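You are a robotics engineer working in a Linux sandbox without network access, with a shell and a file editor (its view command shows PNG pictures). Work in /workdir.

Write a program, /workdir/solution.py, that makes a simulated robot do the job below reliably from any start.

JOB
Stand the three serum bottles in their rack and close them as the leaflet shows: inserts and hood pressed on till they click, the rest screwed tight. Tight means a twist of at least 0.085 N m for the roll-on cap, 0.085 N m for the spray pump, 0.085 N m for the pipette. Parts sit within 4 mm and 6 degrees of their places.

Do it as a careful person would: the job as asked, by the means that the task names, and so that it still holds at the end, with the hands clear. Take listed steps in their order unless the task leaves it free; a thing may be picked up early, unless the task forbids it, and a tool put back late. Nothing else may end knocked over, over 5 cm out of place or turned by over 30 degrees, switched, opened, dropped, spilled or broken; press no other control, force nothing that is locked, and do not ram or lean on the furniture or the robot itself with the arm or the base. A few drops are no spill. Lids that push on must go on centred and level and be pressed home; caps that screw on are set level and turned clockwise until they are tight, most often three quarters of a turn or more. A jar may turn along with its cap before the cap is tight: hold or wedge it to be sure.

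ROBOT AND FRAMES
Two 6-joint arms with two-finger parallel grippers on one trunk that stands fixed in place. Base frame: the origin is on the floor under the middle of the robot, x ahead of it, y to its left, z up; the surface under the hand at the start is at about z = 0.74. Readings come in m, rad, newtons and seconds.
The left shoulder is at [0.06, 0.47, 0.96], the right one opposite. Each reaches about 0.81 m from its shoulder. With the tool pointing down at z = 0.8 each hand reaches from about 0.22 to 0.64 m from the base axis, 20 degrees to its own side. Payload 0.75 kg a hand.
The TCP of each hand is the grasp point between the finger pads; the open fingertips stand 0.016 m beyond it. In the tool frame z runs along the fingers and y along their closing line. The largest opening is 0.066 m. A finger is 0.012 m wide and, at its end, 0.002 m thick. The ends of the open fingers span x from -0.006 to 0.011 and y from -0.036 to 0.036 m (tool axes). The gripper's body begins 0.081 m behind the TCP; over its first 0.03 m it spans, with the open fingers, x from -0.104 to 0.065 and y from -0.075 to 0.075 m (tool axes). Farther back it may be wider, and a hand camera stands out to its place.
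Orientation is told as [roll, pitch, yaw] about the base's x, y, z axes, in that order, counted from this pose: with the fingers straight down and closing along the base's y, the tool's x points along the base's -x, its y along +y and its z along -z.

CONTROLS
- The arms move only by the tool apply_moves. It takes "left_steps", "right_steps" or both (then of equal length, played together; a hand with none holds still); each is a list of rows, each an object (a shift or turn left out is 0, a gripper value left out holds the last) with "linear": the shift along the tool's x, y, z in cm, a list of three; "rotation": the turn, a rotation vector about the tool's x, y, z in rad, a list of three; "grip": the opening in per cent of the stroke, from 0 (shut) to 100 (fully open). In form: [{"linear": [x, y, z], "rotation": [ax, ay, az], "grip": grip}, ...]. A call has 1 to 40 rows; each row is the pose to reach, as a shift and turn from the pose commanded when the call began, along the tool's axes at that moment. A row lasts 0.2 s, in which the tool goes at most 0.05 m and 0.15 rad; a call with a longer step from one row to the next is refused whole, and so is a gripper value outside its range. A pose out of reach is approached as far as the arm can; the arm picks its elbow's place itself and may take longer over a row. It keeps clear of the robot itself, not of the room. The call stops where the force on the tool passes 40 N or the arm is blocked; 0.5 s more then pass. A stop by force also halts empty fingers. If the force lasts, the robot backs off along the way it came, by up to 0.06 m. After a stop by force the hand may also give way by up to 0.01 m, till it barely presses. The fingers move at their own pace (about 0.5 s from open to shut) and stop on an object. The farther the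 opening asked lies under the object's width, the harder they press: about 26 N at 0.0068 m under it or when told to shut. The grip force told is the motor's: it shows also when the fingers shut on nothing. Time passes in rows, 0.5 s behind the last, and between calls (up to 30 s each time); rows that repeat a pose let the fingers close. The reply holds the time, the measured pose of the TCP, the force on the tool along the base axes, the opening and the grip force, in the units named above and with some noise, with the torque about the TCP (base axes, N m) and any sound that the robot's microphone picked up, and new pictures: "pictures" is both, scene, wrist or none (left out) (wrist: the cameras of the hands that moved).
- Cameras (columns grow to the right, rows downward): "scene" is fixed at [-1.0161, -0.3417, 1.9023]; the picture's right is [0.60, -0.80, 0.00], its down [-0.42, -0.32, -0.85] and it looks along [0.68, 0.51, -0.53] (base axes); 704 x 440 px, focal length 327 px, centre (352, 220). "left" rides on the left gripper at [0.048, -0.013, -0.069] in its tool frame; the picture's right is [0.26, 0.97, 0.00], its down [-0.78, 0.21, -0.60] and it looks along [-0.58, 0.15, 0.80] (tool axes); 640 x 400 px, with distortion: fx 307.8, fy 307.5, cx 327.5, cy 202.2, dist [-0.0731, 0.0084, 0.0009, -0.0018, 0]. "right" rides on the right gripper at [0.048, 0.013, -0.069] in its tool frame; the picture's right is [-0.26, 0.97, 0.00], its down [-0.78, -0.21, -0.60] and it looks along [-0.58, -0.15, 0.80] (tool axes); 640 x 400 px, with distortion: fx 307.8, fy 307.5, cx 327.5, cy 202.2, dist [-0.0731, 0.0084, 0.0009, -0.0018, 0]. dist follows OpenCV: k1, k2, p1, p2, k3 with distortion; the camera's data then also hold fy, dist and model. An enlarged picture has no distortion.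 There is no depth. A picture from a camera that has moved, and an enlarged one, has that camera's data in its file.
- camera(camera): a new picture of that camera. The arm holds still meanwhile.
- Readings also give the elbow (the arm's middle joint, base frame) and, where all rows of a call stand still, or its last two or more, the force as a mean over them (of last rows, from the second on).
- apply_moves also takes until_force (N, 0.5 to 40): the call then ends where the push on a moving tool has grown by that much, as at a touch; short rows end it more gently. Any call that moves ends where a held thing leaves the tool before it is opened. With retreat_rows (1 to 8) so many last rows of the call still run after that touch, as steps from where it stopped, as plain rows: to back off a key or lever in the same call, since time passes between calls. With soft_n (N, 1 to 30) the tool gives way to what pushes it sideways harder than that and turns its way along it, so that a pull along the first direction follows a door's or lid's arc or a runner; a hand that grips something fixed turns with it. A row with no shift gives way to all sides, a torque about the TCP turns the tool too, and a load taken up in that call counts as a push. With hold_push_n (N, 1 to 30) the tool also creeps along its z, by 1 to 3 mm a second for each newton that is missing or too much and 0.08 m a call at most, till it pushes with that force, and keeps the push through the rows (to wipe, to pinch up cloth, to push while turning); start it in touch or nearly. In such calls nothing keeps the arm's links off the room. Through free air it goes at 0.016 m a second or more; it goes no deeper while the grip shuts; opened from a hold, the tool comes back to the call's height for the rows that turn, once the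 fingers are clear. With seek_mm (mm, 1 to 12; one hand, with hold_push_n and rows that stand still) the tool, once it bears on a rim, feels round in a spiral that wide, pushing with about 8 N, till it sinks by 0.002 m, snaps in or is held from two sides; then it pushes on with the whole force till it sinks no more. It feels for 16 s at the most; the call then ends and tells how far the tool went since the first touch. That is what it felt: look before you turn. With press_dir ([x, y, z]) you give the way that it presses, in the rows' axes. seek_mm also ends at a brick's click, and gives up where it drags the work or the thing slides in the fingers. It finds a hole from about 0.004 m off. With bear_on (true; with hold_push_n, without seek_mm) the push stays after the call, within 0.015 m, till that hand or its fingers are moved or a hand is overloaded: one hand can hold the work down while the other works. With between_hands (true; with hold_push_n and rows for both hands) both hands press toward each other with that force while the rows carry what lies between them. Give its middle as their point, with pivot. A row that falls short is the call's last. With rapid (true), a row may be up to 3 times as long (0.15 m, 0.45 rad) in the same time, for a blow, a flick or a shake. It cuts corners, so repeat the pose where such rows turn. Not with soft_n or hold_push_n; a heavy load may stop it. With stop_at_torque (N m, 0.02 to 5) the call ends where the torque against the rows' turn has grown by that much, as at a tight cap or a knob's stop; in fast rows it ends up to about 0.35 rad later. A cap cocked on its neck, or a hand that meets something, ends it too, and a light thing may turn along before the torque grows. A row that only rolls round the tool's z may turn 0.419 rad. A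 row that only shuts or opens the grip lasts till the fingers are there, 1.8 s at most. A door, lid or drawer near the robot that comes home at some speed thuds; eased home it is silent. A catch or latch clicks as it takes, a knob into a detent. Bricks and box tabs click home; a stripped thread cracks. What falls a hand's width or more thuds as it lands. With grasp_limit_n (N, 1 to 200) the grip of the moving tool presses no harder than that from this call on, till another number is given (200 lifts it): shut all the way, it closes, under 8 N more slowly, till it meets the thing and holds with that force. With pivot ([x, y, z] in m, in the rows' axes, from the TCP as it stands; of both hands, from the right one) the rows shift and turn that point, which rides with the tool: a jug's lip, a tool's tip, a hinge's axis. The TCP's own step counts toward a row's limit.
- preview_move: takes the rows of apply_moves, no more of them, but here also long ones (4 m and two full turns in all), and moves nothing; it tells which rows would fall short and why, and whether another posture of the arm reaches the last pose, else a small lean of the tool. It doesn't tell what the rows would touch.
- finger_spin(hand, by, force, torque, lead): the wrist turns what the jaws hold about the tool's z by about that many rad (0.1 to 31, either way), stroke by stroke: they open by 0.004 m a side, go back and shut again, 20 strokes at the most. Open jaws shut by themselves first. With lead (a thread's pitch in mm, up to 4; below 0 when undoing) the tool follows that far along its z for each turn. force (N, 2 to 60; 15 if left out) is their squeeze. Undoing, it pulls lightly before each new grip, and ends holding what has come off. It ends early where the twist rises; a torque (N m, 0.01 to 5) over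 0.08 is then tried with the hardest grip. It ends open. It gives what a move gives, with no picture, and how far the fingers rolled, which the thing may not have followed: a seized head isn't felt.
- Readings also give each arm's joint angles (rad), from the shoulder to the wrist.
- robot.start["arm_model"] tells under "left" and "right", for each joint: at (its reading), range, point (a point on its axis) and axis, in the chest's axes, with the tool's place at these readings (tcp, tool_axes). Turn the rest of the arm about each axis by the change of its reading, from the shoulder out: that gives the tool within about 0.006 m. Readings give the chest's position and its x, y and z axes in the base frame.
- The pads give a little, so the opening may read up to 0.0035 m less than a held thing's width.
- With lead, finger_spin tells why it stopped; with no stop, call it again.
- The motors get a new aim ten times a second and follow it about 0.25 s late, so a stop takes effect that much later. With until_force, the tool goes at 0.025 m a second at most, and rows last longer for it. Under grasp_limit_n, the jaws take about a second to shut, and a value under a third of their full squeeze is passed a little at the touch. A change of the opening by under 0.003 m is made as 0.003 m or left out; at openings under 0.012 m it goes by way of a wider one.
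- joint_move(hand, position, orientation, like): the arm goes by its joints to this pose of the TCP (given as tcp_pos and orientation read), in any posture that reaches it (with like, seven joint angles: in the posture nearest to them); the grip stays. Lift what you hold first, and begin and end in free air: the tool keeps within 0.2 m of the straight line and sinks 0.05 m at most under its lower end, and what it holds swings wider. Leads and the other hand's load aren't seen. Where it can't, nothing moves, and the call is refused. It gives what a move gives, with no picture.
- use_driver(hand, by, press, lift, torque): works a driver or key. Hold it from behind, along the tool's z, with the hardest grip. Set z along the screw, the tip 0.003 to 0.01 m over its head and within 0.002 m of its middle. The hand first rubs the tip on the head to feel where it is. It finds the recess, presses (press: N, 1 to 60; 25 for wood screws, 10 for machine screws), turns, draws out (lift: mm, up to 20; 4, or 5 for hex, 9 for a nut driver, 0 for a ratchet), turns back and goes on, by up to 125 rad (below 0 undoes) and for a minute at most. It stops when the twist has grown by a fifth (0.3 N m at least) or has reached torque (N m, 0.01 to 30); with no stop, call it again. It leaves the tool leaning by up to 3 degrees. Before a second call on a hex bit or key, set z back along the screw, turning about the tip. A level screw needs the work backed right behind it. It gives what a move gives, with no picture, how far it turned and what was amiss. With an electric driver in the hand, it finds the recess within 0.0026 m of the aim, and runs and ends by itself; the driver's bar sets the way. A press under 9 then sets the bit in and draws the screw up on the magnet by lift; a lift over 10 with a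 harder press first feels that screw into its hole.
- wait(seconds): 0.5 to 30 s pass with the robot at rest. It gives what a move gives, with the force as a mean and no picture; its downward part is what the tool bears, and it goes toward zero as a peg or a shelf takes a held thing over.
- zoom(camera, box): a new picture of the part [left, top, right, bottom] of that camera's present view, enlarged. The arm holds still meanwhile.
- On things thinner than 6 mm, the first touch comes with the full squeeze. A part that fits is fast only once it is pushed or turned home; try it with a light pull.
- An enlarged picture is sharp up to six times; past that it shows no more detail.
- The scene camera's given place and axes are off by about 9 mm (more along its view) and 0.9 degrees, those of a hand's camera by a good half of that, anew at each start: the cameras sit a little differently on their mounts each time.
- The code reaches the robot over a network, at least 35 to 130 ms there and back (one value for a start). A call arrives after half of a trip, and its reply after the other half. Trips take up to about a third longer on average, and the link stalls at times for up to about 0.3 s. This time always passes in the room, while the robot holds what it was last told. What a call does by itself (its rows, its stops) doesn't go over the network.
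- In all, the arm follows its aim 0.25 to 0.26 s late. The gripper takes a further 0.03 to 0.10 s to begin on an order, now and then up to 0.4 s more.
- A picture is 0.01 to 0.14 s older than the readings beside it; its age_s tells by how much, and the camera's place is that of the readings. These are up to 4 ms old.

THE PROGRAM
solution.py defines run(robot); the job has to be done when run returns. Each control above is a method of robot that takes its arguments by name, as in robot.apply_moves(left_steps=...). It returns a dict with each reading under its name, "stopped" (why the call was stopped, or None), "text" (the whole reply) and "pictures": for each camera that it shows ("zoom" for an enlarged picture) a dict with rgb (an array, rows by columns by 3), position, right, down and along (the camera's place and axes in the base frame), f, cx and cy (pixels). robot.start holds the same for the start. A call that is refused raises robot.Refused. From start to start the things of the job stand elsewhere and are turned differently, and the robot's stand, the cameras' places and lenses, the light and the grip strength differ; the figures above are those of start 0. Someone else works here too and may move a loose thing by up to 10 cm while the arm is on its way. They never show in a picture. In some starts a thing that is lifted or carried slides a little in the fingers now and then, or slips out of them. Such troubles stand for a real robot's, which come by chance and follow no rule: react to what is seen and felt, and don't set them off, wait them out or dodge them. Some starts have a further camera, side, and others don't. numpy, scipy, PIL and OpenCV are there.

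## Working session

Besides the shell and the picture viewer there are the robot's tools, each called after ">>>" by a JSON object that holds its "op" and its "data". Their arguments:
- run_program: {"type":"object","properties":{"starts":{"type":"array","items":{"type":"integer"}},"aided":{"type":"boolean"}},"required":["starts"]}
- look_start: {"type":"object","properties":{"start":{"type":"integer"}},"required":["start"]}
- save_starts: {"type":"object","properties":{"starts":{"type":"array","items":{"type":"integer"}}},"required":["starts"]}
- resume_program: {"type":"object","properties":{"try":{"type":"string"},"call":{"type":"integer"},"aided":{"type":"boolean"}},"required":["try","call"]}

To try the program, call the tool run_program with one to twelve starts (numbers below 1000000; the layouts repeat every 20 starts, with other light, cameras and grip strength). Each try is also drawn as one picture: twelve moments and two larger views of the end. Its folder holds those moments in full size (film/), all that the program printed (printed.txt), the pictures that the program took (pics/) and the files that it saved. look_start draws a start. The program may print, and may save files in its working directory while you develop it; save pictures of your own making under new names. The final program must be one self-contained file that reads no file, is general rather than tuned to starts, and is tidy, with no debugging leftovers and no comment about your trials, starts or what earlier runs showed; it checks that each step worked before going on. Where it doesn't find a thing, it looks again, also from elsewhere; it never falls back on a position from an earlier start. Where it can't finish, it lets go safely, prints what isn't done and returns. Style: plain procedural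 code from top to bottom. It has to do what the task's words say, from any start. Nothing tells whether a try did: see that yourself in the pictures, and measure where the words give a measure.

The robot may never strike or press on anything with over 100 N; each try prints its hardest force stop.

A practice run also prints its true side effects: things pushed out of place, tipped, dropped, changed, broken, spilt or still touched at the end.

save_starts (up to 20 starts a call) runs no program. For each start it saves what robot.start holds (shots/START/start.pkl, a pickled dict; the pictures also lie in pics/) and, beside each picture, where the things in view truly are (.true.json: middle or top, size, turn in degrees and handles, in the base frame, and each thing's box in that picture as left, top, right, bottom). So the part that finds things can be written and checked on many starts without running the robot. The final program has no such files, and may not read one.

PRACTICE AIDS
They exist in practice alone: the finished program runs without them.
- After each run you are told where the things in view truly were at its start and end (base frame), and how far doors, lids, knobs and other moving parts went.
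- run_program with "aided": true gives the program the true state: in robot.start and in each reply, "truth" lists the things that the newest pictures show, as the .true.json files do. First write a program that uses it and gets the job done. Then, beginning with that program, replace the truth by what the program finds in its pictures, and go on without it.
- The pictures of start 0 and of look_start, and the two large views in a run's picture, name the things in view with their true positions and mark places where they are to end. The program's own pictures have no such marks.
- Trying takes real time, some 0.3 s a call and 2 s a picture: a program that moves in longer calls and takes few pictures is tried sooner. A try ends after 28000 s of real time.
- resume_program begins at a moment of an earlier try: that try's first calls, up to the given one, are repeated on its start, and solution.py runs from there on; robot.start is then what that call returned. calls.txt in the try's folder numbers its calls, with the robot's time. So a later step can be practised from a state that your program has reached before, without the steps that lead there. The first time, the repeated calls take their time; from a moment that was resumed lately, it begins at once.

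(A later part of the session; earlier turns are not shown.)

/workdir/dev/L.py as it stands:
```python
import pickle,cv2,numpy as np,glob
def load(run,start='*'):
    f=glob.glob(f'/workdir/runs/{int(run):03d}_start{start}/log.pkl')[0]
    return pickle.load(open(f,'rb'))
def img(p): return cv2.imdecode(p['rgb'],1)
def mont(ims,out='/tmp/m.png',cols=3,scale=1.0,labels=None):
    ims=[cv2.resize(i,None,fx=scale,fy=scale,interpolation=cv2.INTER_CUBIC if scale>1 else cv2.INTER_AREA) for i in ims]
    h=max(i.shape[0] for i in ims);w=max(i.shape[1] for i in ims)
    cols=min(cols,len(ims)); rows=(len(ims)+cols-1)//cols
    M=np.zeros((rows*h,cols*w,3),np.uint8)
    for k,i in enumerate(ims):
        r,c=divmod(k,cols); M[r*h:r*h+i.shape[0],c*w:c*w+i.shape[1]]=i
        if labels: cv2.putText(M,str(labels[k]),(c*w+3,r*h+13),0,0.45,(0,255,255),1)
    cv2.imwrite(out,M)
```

```bash
cd /workdir; cat src/e_find.py src/f_handle.py
```

```text
# ---------------------------------------------------------- finding things

HUE_OF = {'lemon': YELLOW, 'rose': PINK, 'turmeric': BROWN, 'roller': PALE, 'wiper': BLUE, 'cap': YELLOW,
          'pump': PALE, 'hood': PINK, 'pipette': BLACK}
VOTE_CORNER, VOTE_STEP, VOTE_SIZE = np.array([0.2, -0.7]), 0.002, (280, 520)
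VOTE_LEVELS = np.array([5, 11, 18, 30, 46, 64]) * MM
LYING, INVERTED = rot_y(np.pi / 2), rot_y(np.pi)


def resting(name, turn, x, y):
    """A thing's pose when it rests on the table, turned so, with its middle over this place."""
    lowest = (SHAPES[name]['mesh'] @ turn[2]).min()
    return frame(turn, np.r_[(x, y) - (turn @ SHAPES[name]['middle'])[:2], WORLD['table'] - lowest])


def middle_of(name, pose=None):
    return carry(THINGS[name] if pose is None else pose, SHAPES[name]['middle'])


def is_lying(pose):
    return abs(pose[2, 2]) < 0.7


def colour_votes(pictures):
    """For each level and colour, the share of the pictures that show that colour at each cell."""
    counts = np.zeros((len(VOTE_LEVELS), UNSEEN + 1, *VOTE_SIZE[::-1]), np.uint8)
    for picture in pictures:
        labels = colours(picture)
        for count, level in zip(counts, VOTE_LEVELS):
            view = from_above(picture, labels, np.r_[VOTE_CORNER, WORLD['table'] + level], VOTE_STEP, VOTE_SIZE, UNSEEN)
            count += view == np.arange(UNSEEN + 1, dtype=np.uint8)[:, None, None]
    return counts[:, :UNSEEN] / np.maximum(len(pictures) - counts[:, UNSEEN:], 2).astype(np.float32)


def likely_poses(name, votes, upset):
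    """Resting poses at which the thing's colour fills its shape and ends at its outline."""
    shape = SHAPES[name]
    turns = [rot_z(a) for a in np.radians(np.arange(0, 90, 10) if name in BOTTLES else [0]) if name not in ('pump', 'pipette')]
    if name not in (*BOTTLES, 'wiper', 'hood') or upset:
        turns += [rot_z(a) @ LYING for a in np.radians(np.arange(0, 360, 12))]
    span = np.arange(-30, 31) * VOTE_STEP
    grid = np.dstack([*np.meshgrid(span, span), np.zeros((61, 61))])
    own = votes[:, HUE_OF[name]]
    filled = own + np.minimum(votes[:, PALE], 2 * own) if name in BOTTLES else own
    covered = np.clip(1 - 3 * votes[:, TABLE], 0, 1)
    found = []
    for turn in turns:
        back = inverse(resting(name, turn, 0, 0))
        points = carry(back, grid + UP * (WORLD['table'] + VOTE_LEVELS)[:, None, None, None])
        depth = np.where(points[..., 2] < shape['glass'], -1, depth_in(shape, points))
        inside, around = depth > 0, (depth < -3 * MM) & (depth > -9 * MM)
        score = sum(cv2.filter2D(full, -1, (a / inside.sum() - 0.5 * b / around.sum()).astype(np.float32))
                    - cv2.filter2D(solid, -1, (0.7 * b / around.sum()).astype(np.float32))
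                    for full, solid, a, b in zip(filled, covered, inside, around) if b.any())
        for _ in range(3):
            row, column = np.unravel_index(score.argmax(), score.shape)
            found.append((score[row, column], resting(name, turn, *(VOTE_CORNER + np.array([column, row]) * VOTE_STEP))))
            score[max(row - 12, 0):row + 13, max(column - 12, 0):column + 13] = -1
    distinct = []
    for score, pose in sorted(found, key=lambda option: -option[0]):
        if score > 0.15 and all(np.linalg.norm(middle_of(name, pose) - middle_of(name, other)) > 0.015
                                or angle(pose[:3, 2], other[:3, 2]) > 0.9 for _, other in distinct):
            distinct.append((score, pose))
    return [(score, pose) for score, pose in distinct[:8] if score > distinct[0][0] - 0.25]


def colour_match(name, pose, picture):
    """The share of the thing that shows in its colour, or None if the picture doesn't show its place."""
    shape = SHAPES[name]
    points = SOLIDS[name][SOLIDS[name][:, 2] > shape['glass']][::5]
    points = carry(inverse(camera_of(picture)) @ pose, shape['middle'] + (points - shape['middle']) * 0.8)
    pixels = project(picture, points)
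    shows = in_view(picture, points, pixels)
    if shows.mean() < 0.75:
        return None
    labels = value_at(colours(picture), pixels[shows])
    own = np.mean(labels == HUE_OF[name])
    return own + min(own, np.mean(labels == PALE)) * (name in BOTTLES)


def others(*names):
    return [(SHAPES[name], pose) for name, pose in THINGS.items() if name not in names]


def fit_resting(name, pose, pictures):
    """Refines the pose of a thing that rests on the table; gives it and the share of edges met."""
    shape = SHAPES[name]
    spread = [0.0015, 0.004, 0.004, 0.25, 0.01, 0] if is_lying(pose) else [0.004, 0.004, 0.0015, 0, 0, 0.15 * (name in BOTTLES)]
    return fit_pose([(picture, camera_of(picture)) for picture in pictures], lambda eye: shape_edges(shape, eye),
                    pose, spread, shape['middle'], bold=(7, 4), screens=others(name))


def reversed_pose(name, pose):
    """The pose with the thing's ends changed over."""
    return resting(name, rot_z(np.pi) @ pose[:3, :3] if is_lying(pose) else pose[:3, :3] @ INVERTED, *middle_of(name, pose)[:2])


def find(name, pictures, votes, upset=False):
    """The thing's pose as these pictures show it, or None."""
    best = (0, None)
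    for score, pose in likely_poses(name, votes, upset):
        if any(np.linalg.norm(middle_of(name, pose) - middle_of(other)) < 0.012 for other in THINGS if other != name):
            continue
        merits = [(colour_match(name, pose, picture) or 0) / np.linalg.norm(camera_of(picture)[:3, 3] - pose[:3, 3])
                  for picture in pictures]
        chosen = [pictures[k] for k in np.argsort(merits)[::-1][:5] if merits[k] > 0]
        if len(chosen) > 1:
            pose, share = fit_resting(name, pose, chosen)
            WORLD.setdefault('dbg', []).append((name, score, share, middle_of(name, pose), pose[:3, 2]))
            if share > 0.52 and score + share > best[0]:
                best = (score + share, pose)
    return best[1] if best[0] > 1.05 else None


def update_map(pictures):
    """Carves the map with these pictures, and takes the job's own things out of it."""
    for picture in pictures:
        carve(picture)
    WORLD['empty'] |= cv2.dilate((heights_of(THINGS) > 0).astype(np.uint8), disc(0.009))
    WORLD['heights'] = carved_heights()


def inspect(hand, name, count=3):
    """Measures a resting thing from near by; tells whether it was still there."""
    place, shape = middle_of(name), SHAPES[name]
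    wide, near = [], []
    for q in most_varied(hand, viewpoints(hand, place, (0.15, 0.22), 0.015, 0.85), count,
                         lambda q: unit(true_camera(hand, q)[:3, 3] - place)):
        travel(hand, q)
        wide.append(look(hand))
        near.append(enlarge(wide[-1], place, shape['height'] * 0.6 + 0.012))
    options = [THINGS[name]] + [reversed_pose(name, THINGS[name])] * (name in ('cap', 'roller', 'hood', 'wiper'))
    pose, share = max((fit_resting(name, option, near) for option in options), key=lambda found: found[1])
    print('inspect', name, share, middle_of(name, pose) * 1000, pose[:3, 2])
    if share > 0.5:
        THINGS[name] = pose
    return share > 0.5


# ------------------------------------------------------------ fine movement

def slide(hand, goal, step=0.008, **options):
    """Moves the tool in a straight line to a true pose."""
    path = line_path(hand, ARM[hand]['q'], goal, step)
    if path is None:
        raise Trouble('the %s arm cannot reach there in a straight line' % hand)
    return follow(hand, path, **options)


def settle(hand, goal, point=(0, 0, 0), within=0.5 * MM, tries=8):
    """Edges the tool to a true pose, until this point of it is as near as asked; gives the miss."""
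    for attempt in range(tries + 1):
        tool = true_tool(hand)
        miss = (carry(goal, point) - carry(tool, point)) * [1, 1, 0.5]
        WORLD.setdefault('trace', []).append((attempt, miss * 1000, np.degrees(gap(goal, tool)[3:])))
        if attempt == tries or np.linalg.norm(miss) < within and np.linalg.norm(gap(goal, tool)[3:]) < 0.015:
            return np.linalg.norm(miss)
        slide(hand, goal)


# How each thing is held: the height of the grasp on its axis, how far the fingertips reach past it,
# and its width there.
HOLDS = {'lemon': (50, 14, 32), 'rose': (50, 14, 32), 'turmeric': (50, 14, 32), 'roller': (13.5, 6, 17.3),
         'wiper': (11, 5, 17.7), 'cap': (21, 11, 25), 'pump': (56, 9, 25.1), 'hood': (17, 11, 23.2),
         'pipette': (57.5, 9, 24.9)}


def grasp(name, spin, tilt, lying):
    """The tool's pose in a thing's frame: spun about its axis, and tilted from it camera side up."""
    height, past, width = np.array(HOLDS[name]) * MM
    if lying:
        past = min(past, (width / 2 - 1.6 * MM - 5.4 * MM * abs(np.cos(tilt))) / abs(np.sin(tilt)))
    turn = rot_z(spin) @ rot_y(tilt) @ TOOL_DOWN
    return frame(turn, UP * height - turn @ [3 * MM, 0, 0.016 - past])


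def backed_off(pose, distance):
    return shifted(pose, -pose[:3, 2] * distance)


def measure_held(hand, pictures=None):
    """Measures how the held thing sits in the fingers; gives the share of its edges that were met."""
    arm = ARM[hand]
    shape = SHAPES[arm['held']]
    pictures = pictures or [look(hand)]
    arm['grip'], share = fit_pose([(picture, arm['mount']) for picture in pictures], lambda eye: shape_edges(shape, eye),
                                  arm['grip'], [0.003, 0.0005, 0.003, 0.012, 0.12, 0.012], UP * HOLDS[arm['held']][0] * MM,
                                  bold=(5, 2.5), close=(1.4, 1, 0.7, 0.5, 0.5), slack=0)
    return share


def fit_rack(pictures, pose):
    return fit_pose([(picture, camera_of(picture)) for picture in pictures], rack_edges, pose,
                    [0.004, 0.004, 0.002, 0.004, 0.004, 0.04], UP * RACK_HEIGHT, bold=(8, 4), screens=others('rack') + held_things())


def held_things():
    return [(SHAPES[arm['held']], true_tool(hand) @ arm['grip']) for hand, arm in ARM.items() if arm['held']]


def fit_bottle(name, pictures):
    """Refines the pose of a bottle in its pocket."""
    return fit_pose([(picture, camera_of(picture)) for picture in pictures], lambda eye: shape_edges(BOTTLE, eye),
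                    THINGS[name], [0.0015, 0.0015, 0.001, 0.008, 0.008, 0.015], UP * 0.06, bold=(3,),
                    close=(1.4, 1, 0.7, 0.6), screens=others(name) + held_things())
```

```bash
cd /workdir; cat build.py dev/logger.py dev/xp.py dev/S.py dev/e1.py dev/e3.py dev/e4.py dev/e5.py; cat runs/015_start3/printed.txt; cat runs/015_start3/calls.txt | tail -30; python3 lay.py
```

```text
import sys,glob
parts=[open(f).read() for f in sorted(glob.glob('/workdir/src/[a-y]_*.py'))]
src=''.join(parts)
for f in sys.argv[1:]: src+='\n\n'+open('/workdir/dev/'+f).read()
open('/workdir/solution.py','w').write(src)
import pickle, traceback
LOG = []
def _slim(r):
    rr = {k: v for k, v in r.items() if k != 'pictures'}
    rr['pictures'] = {c: {k: (v if k != 'rgb' else cv2.imencode('.jpg', v[:, :, ::-1], [1, 93, cv2.IMWRITE_JPEG_SAMPLING_FACTOR, cv2.IMWRITE_JPEG_SAMPLING_FACTOR_444])[1]) for k, v in p.items()} for c, p in (r.get('pictures') or {}).items()}
    return rr
def _stack():
    import sys
    f = sys._getframe(2); out = []
    while f and f.f_code.co_name != 'run': out.append(f.f_code.co_name); f = f.f_back
    return '/'.join(n for n in out[::-1] if n not in ('call', 'play', 'wrapped'))
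def _state():
    return dict(things={k: v.copy() for k, v in THINGS.items()}, table=WORLD.get('table'),
                arm={h: {k: (v.copy() if hasattr(v, 'copy') else v) for k, v in a.items()} for h, a in ARM.items()})
class Logged:
    def __init__(s, robot):
        s.robot, s.start, s.Refused = robot, robot.start, robot.Refused
        LOG.append(('start', None, {}, _slim(robot.start), None))
    def __getattr__(s, name):
        def wrapped(**kw):
            st = _state(); r = getattr(s.robot, name)(**kw)
            LOG.append((name, _stack(), kw, _slim(r), st)); return r
        return wrapped
def save_state(name):
    w = {k: v for k, v in WORLD.items() if k not in ('sights', 'pictures')}
    w['empty'] = np.packbits(w['empty'])
    pickle.dump(dict(ARM=ARM, WORLD=w, THINGS=THINGS, calls=len(LOG) - 1), open(name + '.pkl', 'wb'))
def load_state(path):
    d = pickle.load(open(path, 'rb'))
    d['WORLD']['empty'] = np.unpackbits(d['WORLD']['empty']).reshape(WORLD['empty'].shape)
    ARM.update(d['ARM']); WORLD.update(d['WORLD']); THINGS.update(d['THINGS'])
def logged(main):
    def run(robot):
        np.set_printoptions(precision=2, suppress=True, linewidth=200)
        try: main(Logged(robot))
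        except Exception: print(traceback.format_exc()[-1500:])
        finally: pickle.dump(LOG, open('log.pkl', 'wb'))
    return run
def resume(robot,path):
    robot.start.setdefault('arm_model',pickle.load(open('/workdir/shots/3/start.pkl','rb'))['arm_model'])
    connect(robot); load_state(path); take_readings(robot.start); WORLD['trace']=[]
def say(tag,r,h='right'):
    extra=[l[:330] for l in r['text'].splitlines() if not l.startswith(('left_','right_','chest','t:','left joints','right joints'))]
    print(tag,'|t',r['t'],'tcp',true_tool(h)[:3,3]*1000,'F',ARM[h]['force'],'w',ARM[h]['width'],r[h+'_gripper_force'],'lag',((ARM[h]['command']-ARM[h]['q'])*1000).round(),*extra)
def trace():
    print('  settle:',' '.join('%.1f'%np.linalg.norm(m) for a,m,r in WORLD['trace'])); WORLD['trace']=[]
def xpick(hand,name,spins,tilts):
    inspect(hand,name); T=THINGS[name]; w=HOLDS[name][2]*MM; best=None
    maps=obstacles([name],0.003)
    for sp in spins:
        for ti in tilts:
            G=grasp(name,np.radians(sp),np.radians(ti),is_lying(T)); q=reach(hand,T@G); q2=reach(hand,backed_off(T@G,0.045))
            if q is not None and q2 is not None and (T@G)[2,2]<-0.4:
                room=headroom([T@G,backed_off(T@G,0.02),backed_off(T@G,0.045)],maps,finger_points(w+0.014)).min()
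                c=abs(q[3])+0.3*abs(q[5])+(room<0)*10
                if best is None or c<best[0]: best=(c,G,q2,sp,ti,room)
    c,G,q2,sp,ti,room=best; print('grasp',name,sp,ti,room); assert c<10
    set_fingers(hand,w+0.014); travel(hand,q2); slide(hand,backed_off(T@G,0.012)); settle(hand,T@G,within=0.7*MM); trace()
    r=set_fingers(hand,0); say('shut',r,hand)
    ARM[hand].update(held=name,grip=inverse(true_tool(hand))@THINGS.pop(name)@rot4(np.radians(sp))); g0=ARM[hand]['grip']
    r=slide(hand,shifted(true_tool(hand),UP*0.04)); say('lift',r,hand)
    s=measure_held(hand); d=gap(ARM[hand]['grip'],g0); print('held',s,(carry(ARM[hand]['grip'],UP*HOLDS[name][0]*MM)-carry(g0,UP*HOLDS[name][0]*MM))*1000,np.degrees(d[3:]))
def rot4(a): return frame(rot_z(a))
def xhover(hand,seat,lift,yaws):
    best=None; maps=obstacles([],0.003)
    for y in yaws:
        S=seat@rot4(np.radians(y)); T=S@inverse(ARM[hand]['grip']); q=reach(hand,T); q2=reach(hand,shifted(T,UP*lift))
        if q is not None and q2 is not None:
            room=headroom([T],(maps[0]*0,maps[1]),finger_points(0.03)).min()
            c=abs(q[3])+0.3*abs(q[5])+(room<0)*10
            if best is None or c<best[0]: best=(c,y,q2)
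    print('hover',best); assert best[0]<10
    travel(hand,best[2]); return best[1]
def pocket(name): return THINGS['rack']@frame(place=(POCKET_X[name],0,POCKET_FLOOR))
def xalign(h,bottle,z,lifts,within=0.3*MM):
    name=ARM[h]['held']
    seat=lambda: frame(THINGS['rack'][:3,:3],carry(THINGS[bottle],UP*z))
    y=xhover(h,seat(),lifts[0],range(0,360,15))
    for k,lift in enumerate(lifts):
        goal=lambda: shifted(seat()@rot4(np.radians(y)),UP*lift)@inverse(ARM[h]['grip'])
        if k: slide(h,goal())
        P=look(h); g0=ARM[h]['grip']; s=measure_held(h,[P]); old=THINGS['rack']; THINGS['rack'],s2=fit_rack([P],old); THINGS[bottle]=pocket(bottle); old=THINGS[bottle]
        THINGS[bottle],s3=fit_bottle(bottle,[P]); print('look %.2f %.2f %.2f'%(s,s2,s3),'grip',gap(ARM[h]['grip'],g0)*1000,'neck',(carry(THINGS[bottle],UP*.072)-carry(old,UP*.072))*1000)
    settle(h,goal(),ARM[h]['grip'][:3,3],within); trace()
def rel(h,bottle):
    T=inverse(THINGS[bottle])@true_tool(h)@ARM[h]['grip']; print('  in bottle frame',T[:3,3]*1000,'tilt',np.degrees(T[:2,2]))
def down(h): return (forward(h,ARM[h]['command'])[:3,:3].T@-UP).tolist()
def after(h):
    if not LINK['reply']['stopped']: anchor(h)
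import glob,pickle
for _f in sorted(glob.glob('/workdir/src/[a-y]_*.py')): exec(compile(open(_f).read(),_f,'exec'))
exec(open('/workdir/dev/logger.py').read())
from L import load,img,mont
np.set_printoptions(precision=2,suppress=True,linewidth=200)
NAMES={'bottle rack':'rack','lemon serum bottle':'lemon','rose serum bottle':'rose','turmeric serum bottle':'turmeric','roller ball':'roller','roll-on cap':'cap','spray pump':'pump','pump hood':'hood','neck wiper':'wiper','pipette':'pipette'}
def rundir(run,start='*'): return glob.glob(f'/workdir/runs/{int(run):03d}_start{start}')[0]
def offline(L):
    class R: pass
    r=R(); r.start=dict(L[0][3])
    if 'arm_model' not in r.start: r.start.update({k:v for k,v in load(6,6)[0][3].items() if k in('arm_model',)})
    connect(r)
def state_at(L,i):
    st=L[i][4]; ARM.update({h:dict(a) for h,a in st['arm'].items()}); THINGS.clear(); THINGS.update(st['things']); WORLD['table']=st['table']
def pic_of(L,i,h=None):
    j=i
    while 'right_tcp_pos' not in L[j][3]: j-=1
    take_readings(L[j][3]); ps=L[i][3]['pictures']
    h=h or L[i][2].get('camera') or list(ps)[0]
    p=dict(ps.get('zoom') or ps[h]); p['rgb']=img(p)[:,:,::-1]
    P=develop(h,p); P['i']=i; return P
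def bgr(P): return np.ascontiguousarray((P['image'][:,:,::-1]//16).astype(np.uint8))
def dots(o,px,col=(0,0,255),r=5):
    for p in px:
        if abs(p).max()<5000: cv2.circle(o,tuple((p*8).round().astype(int).tolist()),r,col,-1,cv2.LINE_AA,3)
PAL=np.array([(0,120,0),(230,230,230),(0,0,0),(0,230,255),(200,120,255),(20,70,140),(255,80,0),(128,128,0),(80,80,80)],np.uint8)
def showmap(h):
    v=cv2.applyColorMap(np.clip(h/0.15*255,0,255).astype(np.uint8),cv2.COLORMAP_JET); v[h==0]=0
    return np.ascontiguousarray(v[80:420,60:270].transpose(1,0,2)[::-1,::-1])
def crop(P,cam,pose,name,half=None,size=260,draw=True):
    sh=SHAPES[name]; C=inverse(cam)@pose; c=carry(C,[0,0,sh['height']/2]); px=project(P,c)
    half=(half or max(0.022,sh['height']*0.7))*P['lens'][0,0]/c[2]; k=size/2/half
    o=cv2.warpAffine(bgr(P),np.array([[k,0,size/2-k*px[0]],[0,k,size/2-k*px[1]]]),(size,size),flags=cv2.INTER_CUBIC)
    if draw: dots(o,(project(P,carry(C,shape_edges(sh,inverse(C)[:3,3])[0]))-px)*k+size/2,r=6)
    return o
def main(robot):
    connect(robot)
    for h in HANDS: anchor(h)
    t=time.process_time()
    pictures = calibrate(first_look())
    print('cpu', time.process_time()-t, 'misses', WORLD['misses']*1000)
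    for h in HANDS: print(h, np.degrees(ARM[h]['offset']), gap(ARM[h]['mount'],drawn_mount(h))*1000, ARM[h]['sag']*1000, ARM[h]['drag']*1000)
    print(THINGS['rack'][:3,3]*1000, np.degrees(heading(THINGS['rack'][:3,0])))
    WORLD['empty'][:]=0
    for p in pictures: carve(p)
    WORLD['heights']=np.maximum(carved_heights(),0.0)
    for hand,ys in (('right',(-0.44,-0.3,-0.16,-0.02)),('left',(0.1,))):
        take_turn(hand)
        for y in ys:
            for x in (0.35,0.53):
                pictures_of(hand,np.array([x,y,0.75]),(0.25,0.3),2,0.03,0.55)
    save_state('cal')
run=logged(main)
def main(robot):
    resume(robot,'/workdir/dev/sv3.pkl'); h='right'; take_turn(h)
    for name,off in (('lemon',0),('rose',0.002)):
        xpick(h,name,(0,90,180,270),(0,))
        seat=lambda: THINGS['rack']@frame(place=(POCKET_X[name]+off,0,RACK_HEIGHT))
        y=xhover(h,seat(),0.03,(0,90,180,270))
        for lift in (0.02,0.004):
            P=look(h); s=measure_held(h,[P]); old=THINGS['rack']; THINGS['rack'],s2=fit_rack([P],old); print('look',s,s2,gap(THINGS['rack'],old)*1000)
            settle(h,shifted(seat()@rot4(np.radians(y)),UP*lift)@inverse(ARM[h]['grip']),ARM[h]['grip'][:3,3],0.3*MM); trace()
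        r=play(h,[ARM[h]['command']]*3,hold_push_n=6,seek_mm=4,pictures='wrist'); say('seek',r); ARM[h]['command']=ARM[h]['q']+ARM[h]['sag']
        print('bottle in rack',(inverse(THINGS['rack'])@true_tool(h)@ARM[h]['grip'])[:3,3]*1000)
        r=call('wait',seconds=1); say('wait',r); anchor(h); say('anchor',LINK['reply'])
        THINGS[name]=true_tool(h)@ARM[h]['grip']; ARM[h]['held']=None
        say('open',set_fingers(h,0.042)); slide(h,backed_off(true_tool(h),0.05))
    save_state('st')
run=logged(main)
def main(robot):
    resume(robot,'/workdir/dev/sv3.pkl'); h='right'; take_turn(h)
    T=THINGS['rack']@frame(rot_z(-np.pi/2)@TOOL_DOWN,(0.03,0.003,0.034+0.016-0.016))
    set_fingers(h,0.036); travel(h,reach(h,backed_off(T,0.05))); slide(h,backed_off(T,0.02)); settle(h,backed_off(T,0.02)); slide(h,T); 
    say('shut',set_fingers(h,0)); say('wait',call('wait',seconds=1))
    say('lift',slide(h,shifted(T,UP*0.05))); say('wait',call('wait',seconds=1)); look(h)
    if true_tool(h)[2,3]>T[2,3]+0.02:
        T2=nudged(T,np.array([0,0.065,0.05,0,0,0.0])); say('move',slide(h,T2)); say('down',slide(h,shifted(T2,-UP*0.045)))
    set_fingers(h,0.036); slide(h,backed_off(true_tool(h),0.06))
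run=logged(main)
def main(robot):
    resume(robot,'/workdir/runs/013_start3/st.pkl'); h='right'
    for n in ('lemon','rose'): THINGS[n]=pocket(n)
    xpick(h,'roller',(0,180),(50,-55,55,-60))
    xalign(h,'lemon',0.072,(0.03,0.012,0.002)); rel(h,'lemon'); look(h)
    for k in range(8):
        r=play(h,[solve(h,shifted(forward(h,ARM[h]['command']+ARM[h]['offset']),-UP*0.004),ARM[h]['command'])]*3); say('down',r); rel(h,'lemon')
        if r['stopped'] or ARM[h]['force'][2]>12: break
    look(h); save_state('st')
run=logged(main)
inspect roller 0.930939226519337 [ 577.28 -125.56  748.92] [ 0.87  0.5  -0.  ]
Traceback (most recent call last):
  File "solution.py", line 1320, in run
    try: main(Logged(robot))
         ~~~~^^^^^^^^^^^^^^^
  File "solution.py", line 1382, in main
    xpick(h,'roller',(0,180),(50,-55,55,-60))
    ~~~~~^^^^^^^^^^^^^^^^^^^^^^^^^^^^^^^^^^^^
  File "solution.py", line 1344, in xpick
    c,G,q2,sp,ti,room=best; print('grasp',name,sp,ti,room); assert c<10
    ^^^^^^^^^^^^^^^^^
TypeError: cannot unpack non-iterable NoneType object

192 520.2 s apply_moves
193 521.0 s apply_moves
194 522.4 s apply_moves
195 523.6 s apply_moves
196 524.8 s apply_moves
197 526.0 s apply_moves
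198 526.8 s apply_moves
199 528.3 s apply_moves
200 529.6 s apply_moves
201 530.9 s apply_moves
202 532.0 s apply_moves
203 533.2 s apply_moves
204 534.4 s apply_moves
205 535.6 s apply_moves
206 536.7 s apply_moves
207 553.5 s apply_moves
208 555.2 s wait
209 556.1 s joint_move
210 557.5 s apply_moves
211 559.9 s apply_moves
212 562.7 s apply_moves
213 563.5 s apply_moves
214 563.6 s zoom
215 572.0 s apply_moves
216 572.8 s apply_moves
217 572.9 s zoom
218 581.5 s apply_moves
219 583.7 s apply_moves
220 584.5 s apply_moves
221 584.6 s zoom
0 rack(594,-198,148) L(571,103,-77) R(456,-215,6) T(576,-33,145) ball(435,-260,10/lie) cap(515,-24,141/lie) pump(399,-103,169/lie) hood(403,-329,-41) wip(399,27,-159) pip(653,-415,30/lie) blk(560,-340,-90) honey(450,165,-90) z 0.74 [-0.0, -0.0002, 0.9599]
1 rack(520,-11,73) L(588,-155,-24) R(407,-106,147) T(587,-282,100) ball(342,-102,142/lie) cap(282,-232,-54/lie) pump(389,-242,140/lie) hood(425,-38,159) pip(372,-430,55/lie) blk(460,-340,-90) honey(350,165,-90) z 0.74 [-0.0002, 0.0001, 0.9599]
2 rack(451,-126,95) L(534,-83,173) R(487,18,109) T(312,-164,172) ball(579,-27,48/lie) cap(583,-188,36/lie) pump(310,-57,128/lie) hood(406,-412,-9) wip(347,-268,-7) pip(396,16,176/lie) blk(460,-340,-90) honey(350,165,-90) z 0.74 [0.0002, 0.0001, 0.96]
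3 rack(478,-208,93) L(358,-113,-57) R(343,-46,147) T(489,75,-34) ball(572,-126,-150/lie) cap(574,-216,67/lie) pump(378,-240,-82/lie) hood(416,-43,93) wip(398,108,178) pip(494,-12,-115/lie) blk(460,-340,-90) honey(350,165,-90) z 0.74 [-0.0, 0.0001, 0.96]
4 rack(438,-201,103) L(401,107,-173) R(582,-175,-65) T(321,-72,-49) ball(276,-20,99/lie) cap(487,-62,114/lie) pump(571,-267,-55/lie) hood(577,2,-47) wip(312,-182,7) pip(523,-444,87/lie) blk(460,-340,-90) honey(350,165,-90) z 0.74 [-0.0, -0.0, 0.96]
5 rack(483,-101,-104) L(308,-215,-90) R(583,21,-120) T(473,-263,2) ball(368,-4,139/lie) cap(394,-422,158/lie) pump(341,-118,-133/lie) hood(327,59,-77) wip(383,-211,-8) pip(370,-273,-13/lie) blk(460,-340,-90) honey(350,165,-90) z 0.74 [0.0001, 0.0, 0.96]
6 rack(467,-68,93) L(555,49,-28) R(335,-76,-62) T(385,72,176) cap(463,-238,-102/lie) pump(326,-197,-19/lie) hood(345,-298,-67) pip(434,-474,-74/lie) blk(460,-340,-90) leaf(701,-233,-99) honey(350,165,-90) z 0.74 [0.0, 0.0, 0.96]
7 rack(570,-235,-87) L(440,-201,-62) R(531,57,154) T(592,-5,-41) ball(496,-264,144/lie) cap(417,-457,102/lie) pump(428,-103,-65/lie) hood(671,-231,151) wip(501,-136,101) pip(675,-305,28/lie) blk(560,-390,-90) honey(450,115,-90) z 0.74 [0.0002, 0.0001, 0.9598]
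8 rack(479,-215,39) L(324,-143,97) R(524,51,164) T(555,-67,2) ball(348,-354,16/lie) cap(420,64,132/lie) hood(507,-47,-94) pip(424,-62,-141/lie) blk(460,-340,-90) z 0.74 [-0.0001, -0.0001, 0.9599]
9 rack(494,-145,75) L(372,-1,-40) R(321,101,-102) T(329,-79,9) cap(599,-11,-50/lie) pump(610,-331,88/lie) wip(309,20,-2) pip(380,-165,-101/lie) blk(460,-340,-90) honey(350,165,-90) z 0.74 [-0.0, 0.0, 0.9601]
10 rack(460,-244,-106) L(479,-77,-152) R(447,-14,94) T(578,-121,16) ball(455,42,-1/lie) cap(593,-186,122/lie) pump(325,-293,133/lie) hood(289,-177,-58) wip(385,-96,149) pip(315,-393,13/lie) blk(460,-390,-90) honey(350,115,-90) z 0.74 [0.0001, -0.0001, 0.9601]
11 rack(487,-223,-90) L(311,-248,-148) R(466,-30,88) T(322,-124,174) ball(399,-26,-15/lie) cap(574,-383,-55/lie) pump(584,-139,53/lie) hood(352,-372,-31) wip(370,-243,-146) pip(591,-275,-94/lie) blk(460,-440,-90) honey(350,65,-90) z 0.74 [-0.0, 0.0, 0.96]
12 rack(566,-173,82) L(422,101,71) R(464,-31,75) T(324,-13,-37) cap(545,1,-139/lie) pump(407,-130,27/lie) hood(474,56,152) pip(403,-40,-65/lie) blk(460,-340,-90) honey(350,165,-90) z 0.74 [-0.0002, -0.0001, 0.96]
13 rack(470,-170,-90) L(346,-404,173) R(550,-19,-32) T(367,-184,-89) ball(337,20,174/lie) cap(553,-157,-8/lie) pump(377,-277,2/lie) hood(565,-309,110) pip(291,-260,-72/lie) blk(460,-340,-90) honey(350,165,-90) z 0.74 [0.0001, 0.0001, 0.9599]
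14 rack(623,-153,116) L(647,-17,-96) R(460,86,-35) T(616,82,-51) ball(415,29,-115/lie) cap(486,29,163/lie) pump(461,-252,153/lie) hood(647,-392,20) wip(474,-106,4) pip(405,-35,2/lie) blk(560,-340,-90) honey(450,165,-90) z 0.74 [-0.0, 0.0002, 0.96]
15 rack(483,-123,-85) L(402,33,77) R(350,-248,102) T(518,48,39) ball(297,1,-121/lie) cap(530,-275,-117/lie) pump(368,-130,58/lie) hood(324,-327,76) pip(326,-385,8/lie) blk(460,-340,-90) honey(350,165,-90) z 0.74 [0.0001, 0.0001, 0.96]
16 rack(471,-193,-92) L(321,-41,-89) R(460,46,27) T(564,-36,-17) ball(591,-210,-44/lie) cap(395,-113,-26/lie) pump(320,-242,-41/lie) hood(599,-148,-92) wip(410,-35,128) pip(449,-450,122/lie) blk(460,-340,-90) honey(350,165,-90) z 0.74 [-0.0001, 0.0001, 0.96]
17 rack(498,-195,-180) L(536,-100,70) R(434,-78,113) T(315,-174,-17) ball(313,-98,-145/lie) cap(427,-450,115/lie) pump(340,-239,169/lie) hood(439,13,-54) wip(291,50,-169) pip(516,-15,93/lie) blk(460,-340,-90) honey(350,165,-90) z 0.74 [0.0, -0.0001, 0.9599]
18 rack(468,55,178) L(308,-312,-6) R(382,-136,46) T(360,-31,40) cap(466,-166,160/lie) pump(302,-202,137/lie) hood(452,-103,-47) wip(395,-263,-124) pip(516,-244,29/lie) blk(410,-340,-90) honey(300,165,-90) z 0.74 [0.0, 0.0, 0.9599]
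19 rack(470,-220,-90) L(434,-64,53) R(513,-6,110) T(379,-157,-64) ball(429,24,134/lie) cap(545,-323,114/lie) hood(577,-204,-36) wip(325,-62,-54) pip(366,-504,-57/lie) blk(460,-390,-90) honey(350,115,-90) z 0.74 [0.0001, 0.0001, 0.9601]
```

View /workdir/runs/015_start3/film.png

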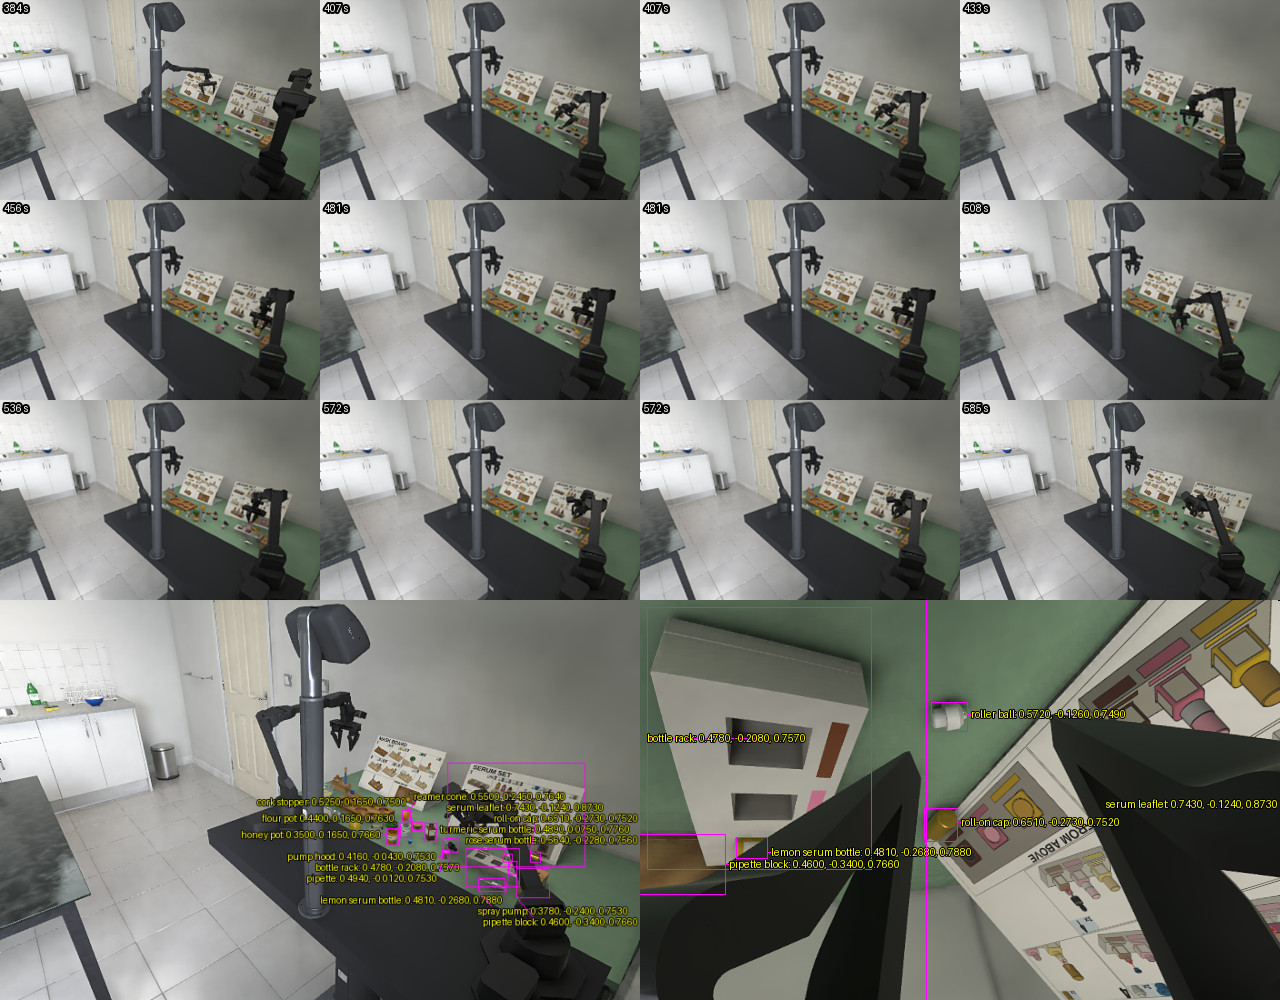

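```bash
cd /workdir; tail -8 runs/013_start3/calls.txt; echo; cat runs/013_start3/printed.txt | cut -c1-420; ls runs/015_start3 runs/015_start3/pics runs/015_start3/film; cd dev; python3 -c "
from S import *
L=load(15,3)
print(len(L))
for i,l in enumerate(L):
    tr=l[3].get('truth')
    print(i,l[0],l[1],l[3].get('t'),[(t['name'],t.get('middle')) for t in (tr or []) if 'rose' in t['name']] if isinstance(tr,list) else (type(tr)))
"
```

```text
204 534.3 s apply_moves
205 535.5 s apply_moves
206 536.7 s apply_moves
207 553.3 s apply_moves
208 555.0 s wait
209 555.8 s joint_move
210 557.2 s apply_moves
211 559.6 s apply_moves

inspect lemon 0.872996300863132 [ 362.75 -112.86  774.08] [-0.  0.  1.]
grasp lemon 0 0 0.020879374420008867
  settle: 5.4 0.8 0.6
shut |t 438.8 tcp [ 365.28 -111.21  788.82] F [ 0.78  0.71 -0.1 ] w 0.0311 32.7 lag [  2. -19.  -4.  -4.  -2.   5.]
lift |t 441.0 tcp [ 364.47 -111.59  823.66] F [ 0.7  0.9 -1.9] w 0.0311 32.2 lag [  1. -27.  -6.  -6.   2.   4.]
held 0.8803088803088803 [-0.93 -0.06 -0.12] [ 0.22 -0.27  0.46]
hover (np.float64(0.10264103441132388), 270, array([ 0.45,  0.54,  1.49, -0.01,  1.13,  0.3 ]))
look 0.9299610894941635 0.7622377622377622 [-0.32 -0.15 -0.07 -1.2  -0.    0.2 ]
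  settle: 5.5 1.7 0.8 0.7 1.1 0.8 0.3
look 0.8404669260700389 0.8 [ 0.15  0.    0.26 -0.28 -0.45 -0.69]
  settle: 8.0 0.6 0.3
seek |t 474.9 tcp [ 489.73 -268.11  819.38] F [0.13 1.32 7.03] w 0.0311 32.6 lag [  5. -57.  24.  -4. -18.  -7.] the right tool went since the first touch: [-0.0009, -0.0021, -0.0037]
bottle in rack [-61.04  -1.12  28.45]
wait |t 476.5 tcp [ 489.73 -268.13  819.4 ] F [0.12 2.12 6.45] w 0.0311 33.0 lag [  1. -22.  -2.  -0.  -5.   2.]
anchor |t 477.3 tcp [ 489.71 -268.1   819.49] F [-0.4  0.   2.5] w 0.0311 32.8 lag [  0. -22.  -2.  -0.  -5.   3.]
open |t 478.9 tcp [ 489.58 -267.67  819.62] F [ 1.13  0.71 -0.04] w 0.0423 0.2 lag [  1. -21.  -2.  -4.  -4.   3.]
inspect rose 0.8568129330254042 [347.56 -43.96 773.95] [-0.  0.  1.]
grasp rose 0 0 0.0338953795094421
  settle: 5.9 0.7 0.8 1.0 0.1
shut |t 512.9 tcp [349.09 -41.93 790.12] F [0.89 0.96 0.96] w 0.0311 33.1 lag [ -0. -18.  -3.   2.  -3.  -1.]
lift |t 515.1 tcp [347.91 -43.69 823.64] F [ 2.1  3.8 -2.6] w 0.0311 32.7 lag [ -1. -29.  -6.   2.   2.  -3.]
held 0.8409090909090909 [ 0.92 -0.25  0.25] [0.33 0.06 0.14]
hover (np.float64(0.14160148084409113), 270, array([ 0.56,  0.62,  1.34, -0.01,  1.2 ,  0.43]))
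look 0.7756653992395437 0.7954545454545454 [ 0.14  0.16 -0.4  -0.51  1.82 -0.52]
  settle: 4.6 0.7 1.6 1.1 0.3
look 0.8122605363984674 0.8818897637795275 [-0.21 -0.13 -0.03 -0.16  1.01 -0.4 ]
  settle: 7.9 1.2 1.3 0.9 1.2 2.5 1.0 1.6 1.2
seek |t 553.3 tcp [ 488.84 -208.18  823.83] F [-0.41  1.08  6.74] w 0.0311 33.2 lag [0. 0. 0. 0. 0. 0.] the right tool went since the first touch: [0.0, -0.004, -0.0038] stopped in row 3 (right hand): it sank and bears again, or is held from two sides; the commanded pose is now the measured one
bottle in rack [-1.51 -0.39 29.15]
wait |t 555.0 tcp [ 488.69 -208.21  823.83] F [3.6  2.33 4.64] w 0.0311 33.0 lag [ -0. -19.  -9.   1.   0.  -0.]
anchor |t 555.8 tcp [ 488.68 -208.12  823.83] F [-0.6  0.7  0.2] w 0.0311 33.3 lag [ -0. -20.  -8.   1.  -1.  -1.]
open |t 557.2 tcp [ 488.79 -207.99  824.02] F [-2.17 -1.02 -0.66] w 0.0423 0.2 lag [  0. -20.  -7.  -1.  -2.   0.]
runs/015_start3:
calls.txt
film
film.png
log.pkl
pics
printed.txt
solution.py

runs/015_start3/film:
00_384s.png
01_407s.png
02_407s.png
03_433s.png
04_456s.png
05_481s.png
06_481s.png
07_508s.png
08_536s.png
09_572s.png
10_572s.png
11_585s.png

runs/015_start3/pics:
254_right.json
254_right.png
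255_zoom.json
255_zoom.png
258_right.json
258_right.png
259_zoom.json
259_zoom.png
262_right.json
262_right.png
263_zoom.json
263_zoom.png
11
0 start None 559.9 [('rose serum bottle', None)]
1 apply_moves main/xpick/inspect/travel/follow 562.7 [('rose serum bottle', None)]
2 apply_moves main/xpick/inspect/look 563.5 [('rose serum bottle', None)]
3 zoom main/xpick/inspect/enlarge None [('rose serum bottle', None)]
4 apply_moves main/xpick/inspect/travel/follow 572.0 [('rose serum bottle', None)]
5 apply_moves main/xpick/inspect/look 572.8 [('rose serum bottle', None)]
6 zoom main/xpick/inspect/enlarge None [('rose serum bottle', None)]
7 apply_moves main/xpick/inspect/travel/follow 581.5 [('rose serum bottle', None)]
8 apply_moves main/xpick/inspect/travel/follow 583.7 [('rose serum bottle', None)]
9 apply_moves main/xpick/inspect/look 584.5 [('rose serum bottle', None)]
10 zoom main/xpick/inspect/enlarge None [('rose serum bottle', None)]
```

```bash
cd /workdir/dev; python3 -c "
from S import *
L=load(15,3)
for i,l in enumerate(L):
    tr=l[3].get('truth')
    print(i,l[3].get('right_tcp_pos'),l[3].get('right_orientation'),l[3].get('right_grip_width'),l[3].get('right_ft_force'),[t for t in (tr or []) if 'rose' in t['name']])
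ims=[]
for i in (0,2,5,9):
    ps=L[i][3]['pictures']
    if 'right' in ps: ims.append(img(ps['right']))
L=load(13,3)
for i,l in list(enumerate(L))[-8:]:
    if 'right' in l[3]['pictures']: ims.append(img(l[3]['pictures']['right']))
print(len(ims))
mont(ims,3)
"; cat L.py
```

```text
0 [0.4878, -0.2086, 0.8707] [-0.035, 0.068, 0.117] 0.0421 [5.5, 3.4, 0.6] [{'name': 'rose serum bottle', 'centre': [0.489, -0.203, 0.81], 'size': [0.032, 0.032, 0.072], 'yaw': 105.0, 'tilt': 0, 'foot_top_z': [0.774, 0.846]}]
1 [0.5473, -0.1543, 0.8535] [0.454, -0.037, -0.216] 0.0421 [-2.6, -1.3, -0.8] [{'name': 'rose serum bottle', 'centre': [0.561, -0.225, 0.761], 'size': [0.032, 0.032, 0.072], 'yaw': -18.0, 'tilt': 90, 'foot_top_z': [0.742, 0.779]}]
2 [0.5473, -0.1542, 0.8536] [0.454, -0.037, -0.216] 0.0421 [-2.6, -1.3, -1.1] [{'name': 'rose serum bottle', 'centre': [0.564, -0.228, 0.756], 'size': [0.032, 0.032, 0.072], 'yaw': -19.0, 'tilt': 90, 'foot_top_z': [0.74, 0.772]}]
3 None None None None [{'name': 'rose serum bottle', 'centre': [0.564, -0.228, 0.756], 'size': [0.032, 0.032, 0.072], 'yaw': -19.0, 'tilt': 90, 'foot_top_z': [0.74, 0.772]}]
4 [0.576, -0.1856, 0.8587] [-0.129, -0.213, 2.405] 0.0421 [-3.1, -1.6, -0.9] [{'name': 'rose serum bottle', 'centre': [0.564, -0.228, 0.756], 'size': [0.032, 0.032, 0.072], 'yaw': -19.0, 'tilt': 90, 'foot_top_z': [0.74, 0.772]}]
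5 [0.576, -0.1856, 0.8588] [-0.129, -0.213, 2.405] 0.0421 [-3.2, -2.0, -0.8] [{'name': 'rose serum bottle', 'centre': [0.564, -0.228, 0.756], 'size': [0.032, 0.032, 0.072], 'yaw': -19.0, 'tilt': 90, 'foot_top_z': [0.74, 0.772]}]
6 None None None None [{'name': 'rose serum bottle', 'centre': [0.564, -0.228, 0.756], 'size': [0.032, 0.032, 0.072], 'yaw': -19.0, 'tilt': 90, 'foot_top_z': [0.74, 0.772]}]
7 [0.5219, -0.0706, 0.8457] [0.014, -0.539, -0.567] 0.0421 [-4.9, -6.0, 1.0] [{'name': 'rose serum bottle', 'centre': [0.564, -0.228, 0.756], 'size': [0.032, 0.032, 0.072], 'yaw': -19.0, 'tilt': 90, 'foot_top_z': [0.74, 0.772]}]
8 [0.5188, -0.0659, 0.846] [0.098, -0.567, -0.716] 0.0421 [-2.8, -2.8, -1.0] [{'name': 'rose serum bottle', 'centre': [0.564, -0.228, 0.756], 'size': [0.032, 0.032, 0.072], 'yaw': -19.0, 'tilt': 90, 'foot_top_z': [0.74, 0.772]}]
9 [0.5188, -0.0659, 0.8461] [0.098, -0.567, -0.717] 0.0421 [-1.9, -2.3, -0.7] [{'name': 'rose serum bottle', 'centre': [0.564, -0.228, 0.756], 'size': [0.032, 0.032, 0.072], 'yaw': -19.0, 'tilt': 90, 'foot_top_z': [0.74, 0.772]}]
10 None None None None [{'name': 'rose serum bottle', 'centre': [0.564, -0.228, 0.756], 'size': [0.032, 0.032, 0.072], 'yaw': -19.0, 'tilt': 90, 'foot_top_z': [0.74, 0.772]}]
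4
import pickle,cv2,numpy as np,glob
def load(run,start='*'):
    f=glob.glob(f'/workdir/runs/{int(run):03d}_start{start}/log.pkl')[0]
    return pickle.load(open(f,'rb'))
def img(p): return cv2.imdecode(p['rgb'],1)
def mont(ims,out='/tmp/m.png',cols=3,scale=1.0,labels=None):
    ims=[cv2.resize(i,None,fx=scale,fy=scale,interpolation=cv2.INTER_CUBIC if scale>1 else cv2.INTER_AREA) for i in ims]
    h=max(i.shape[0] for i in ims);w=max(i.shape[1] for i in ims)
    cols=min(cols,len(ims)); rows=(len(ims)+cols-1)//cols
    M=np.zeros((rows*h,cols*w,3),np.uint8)
    for k,i in enumerate(ims):
        r,c=divmod(k,cols); M[r*h:r*h+i.shape[0],c*w:c*w+i.shape[1]]=i
        if labels: cv2.putText(M,str(labels[k]),(c*w+3,r*h+13),0,0.45,(0,255,255),1)
    cv2.imwrite(out,M)Traceback (most recent call last):
  File "<string>", line 15, in <module>
    mont(ims,3)
    ~~~~^^^^^^^
  File "/workdir/dev/L.py", line 14, in mont
    cv2.imwrite(out,M)
    ~~~~~~~~~~~^^^^^^^
cv2.error: OpenCV(4.12.0) :-1: error: (-5:Bad argument) in function 'imwrite'
> Overload resolution failed:
>  - Expected 'filename' to be a str or path-like object
>  - Expected 'filename' to be a str or path-like object
```

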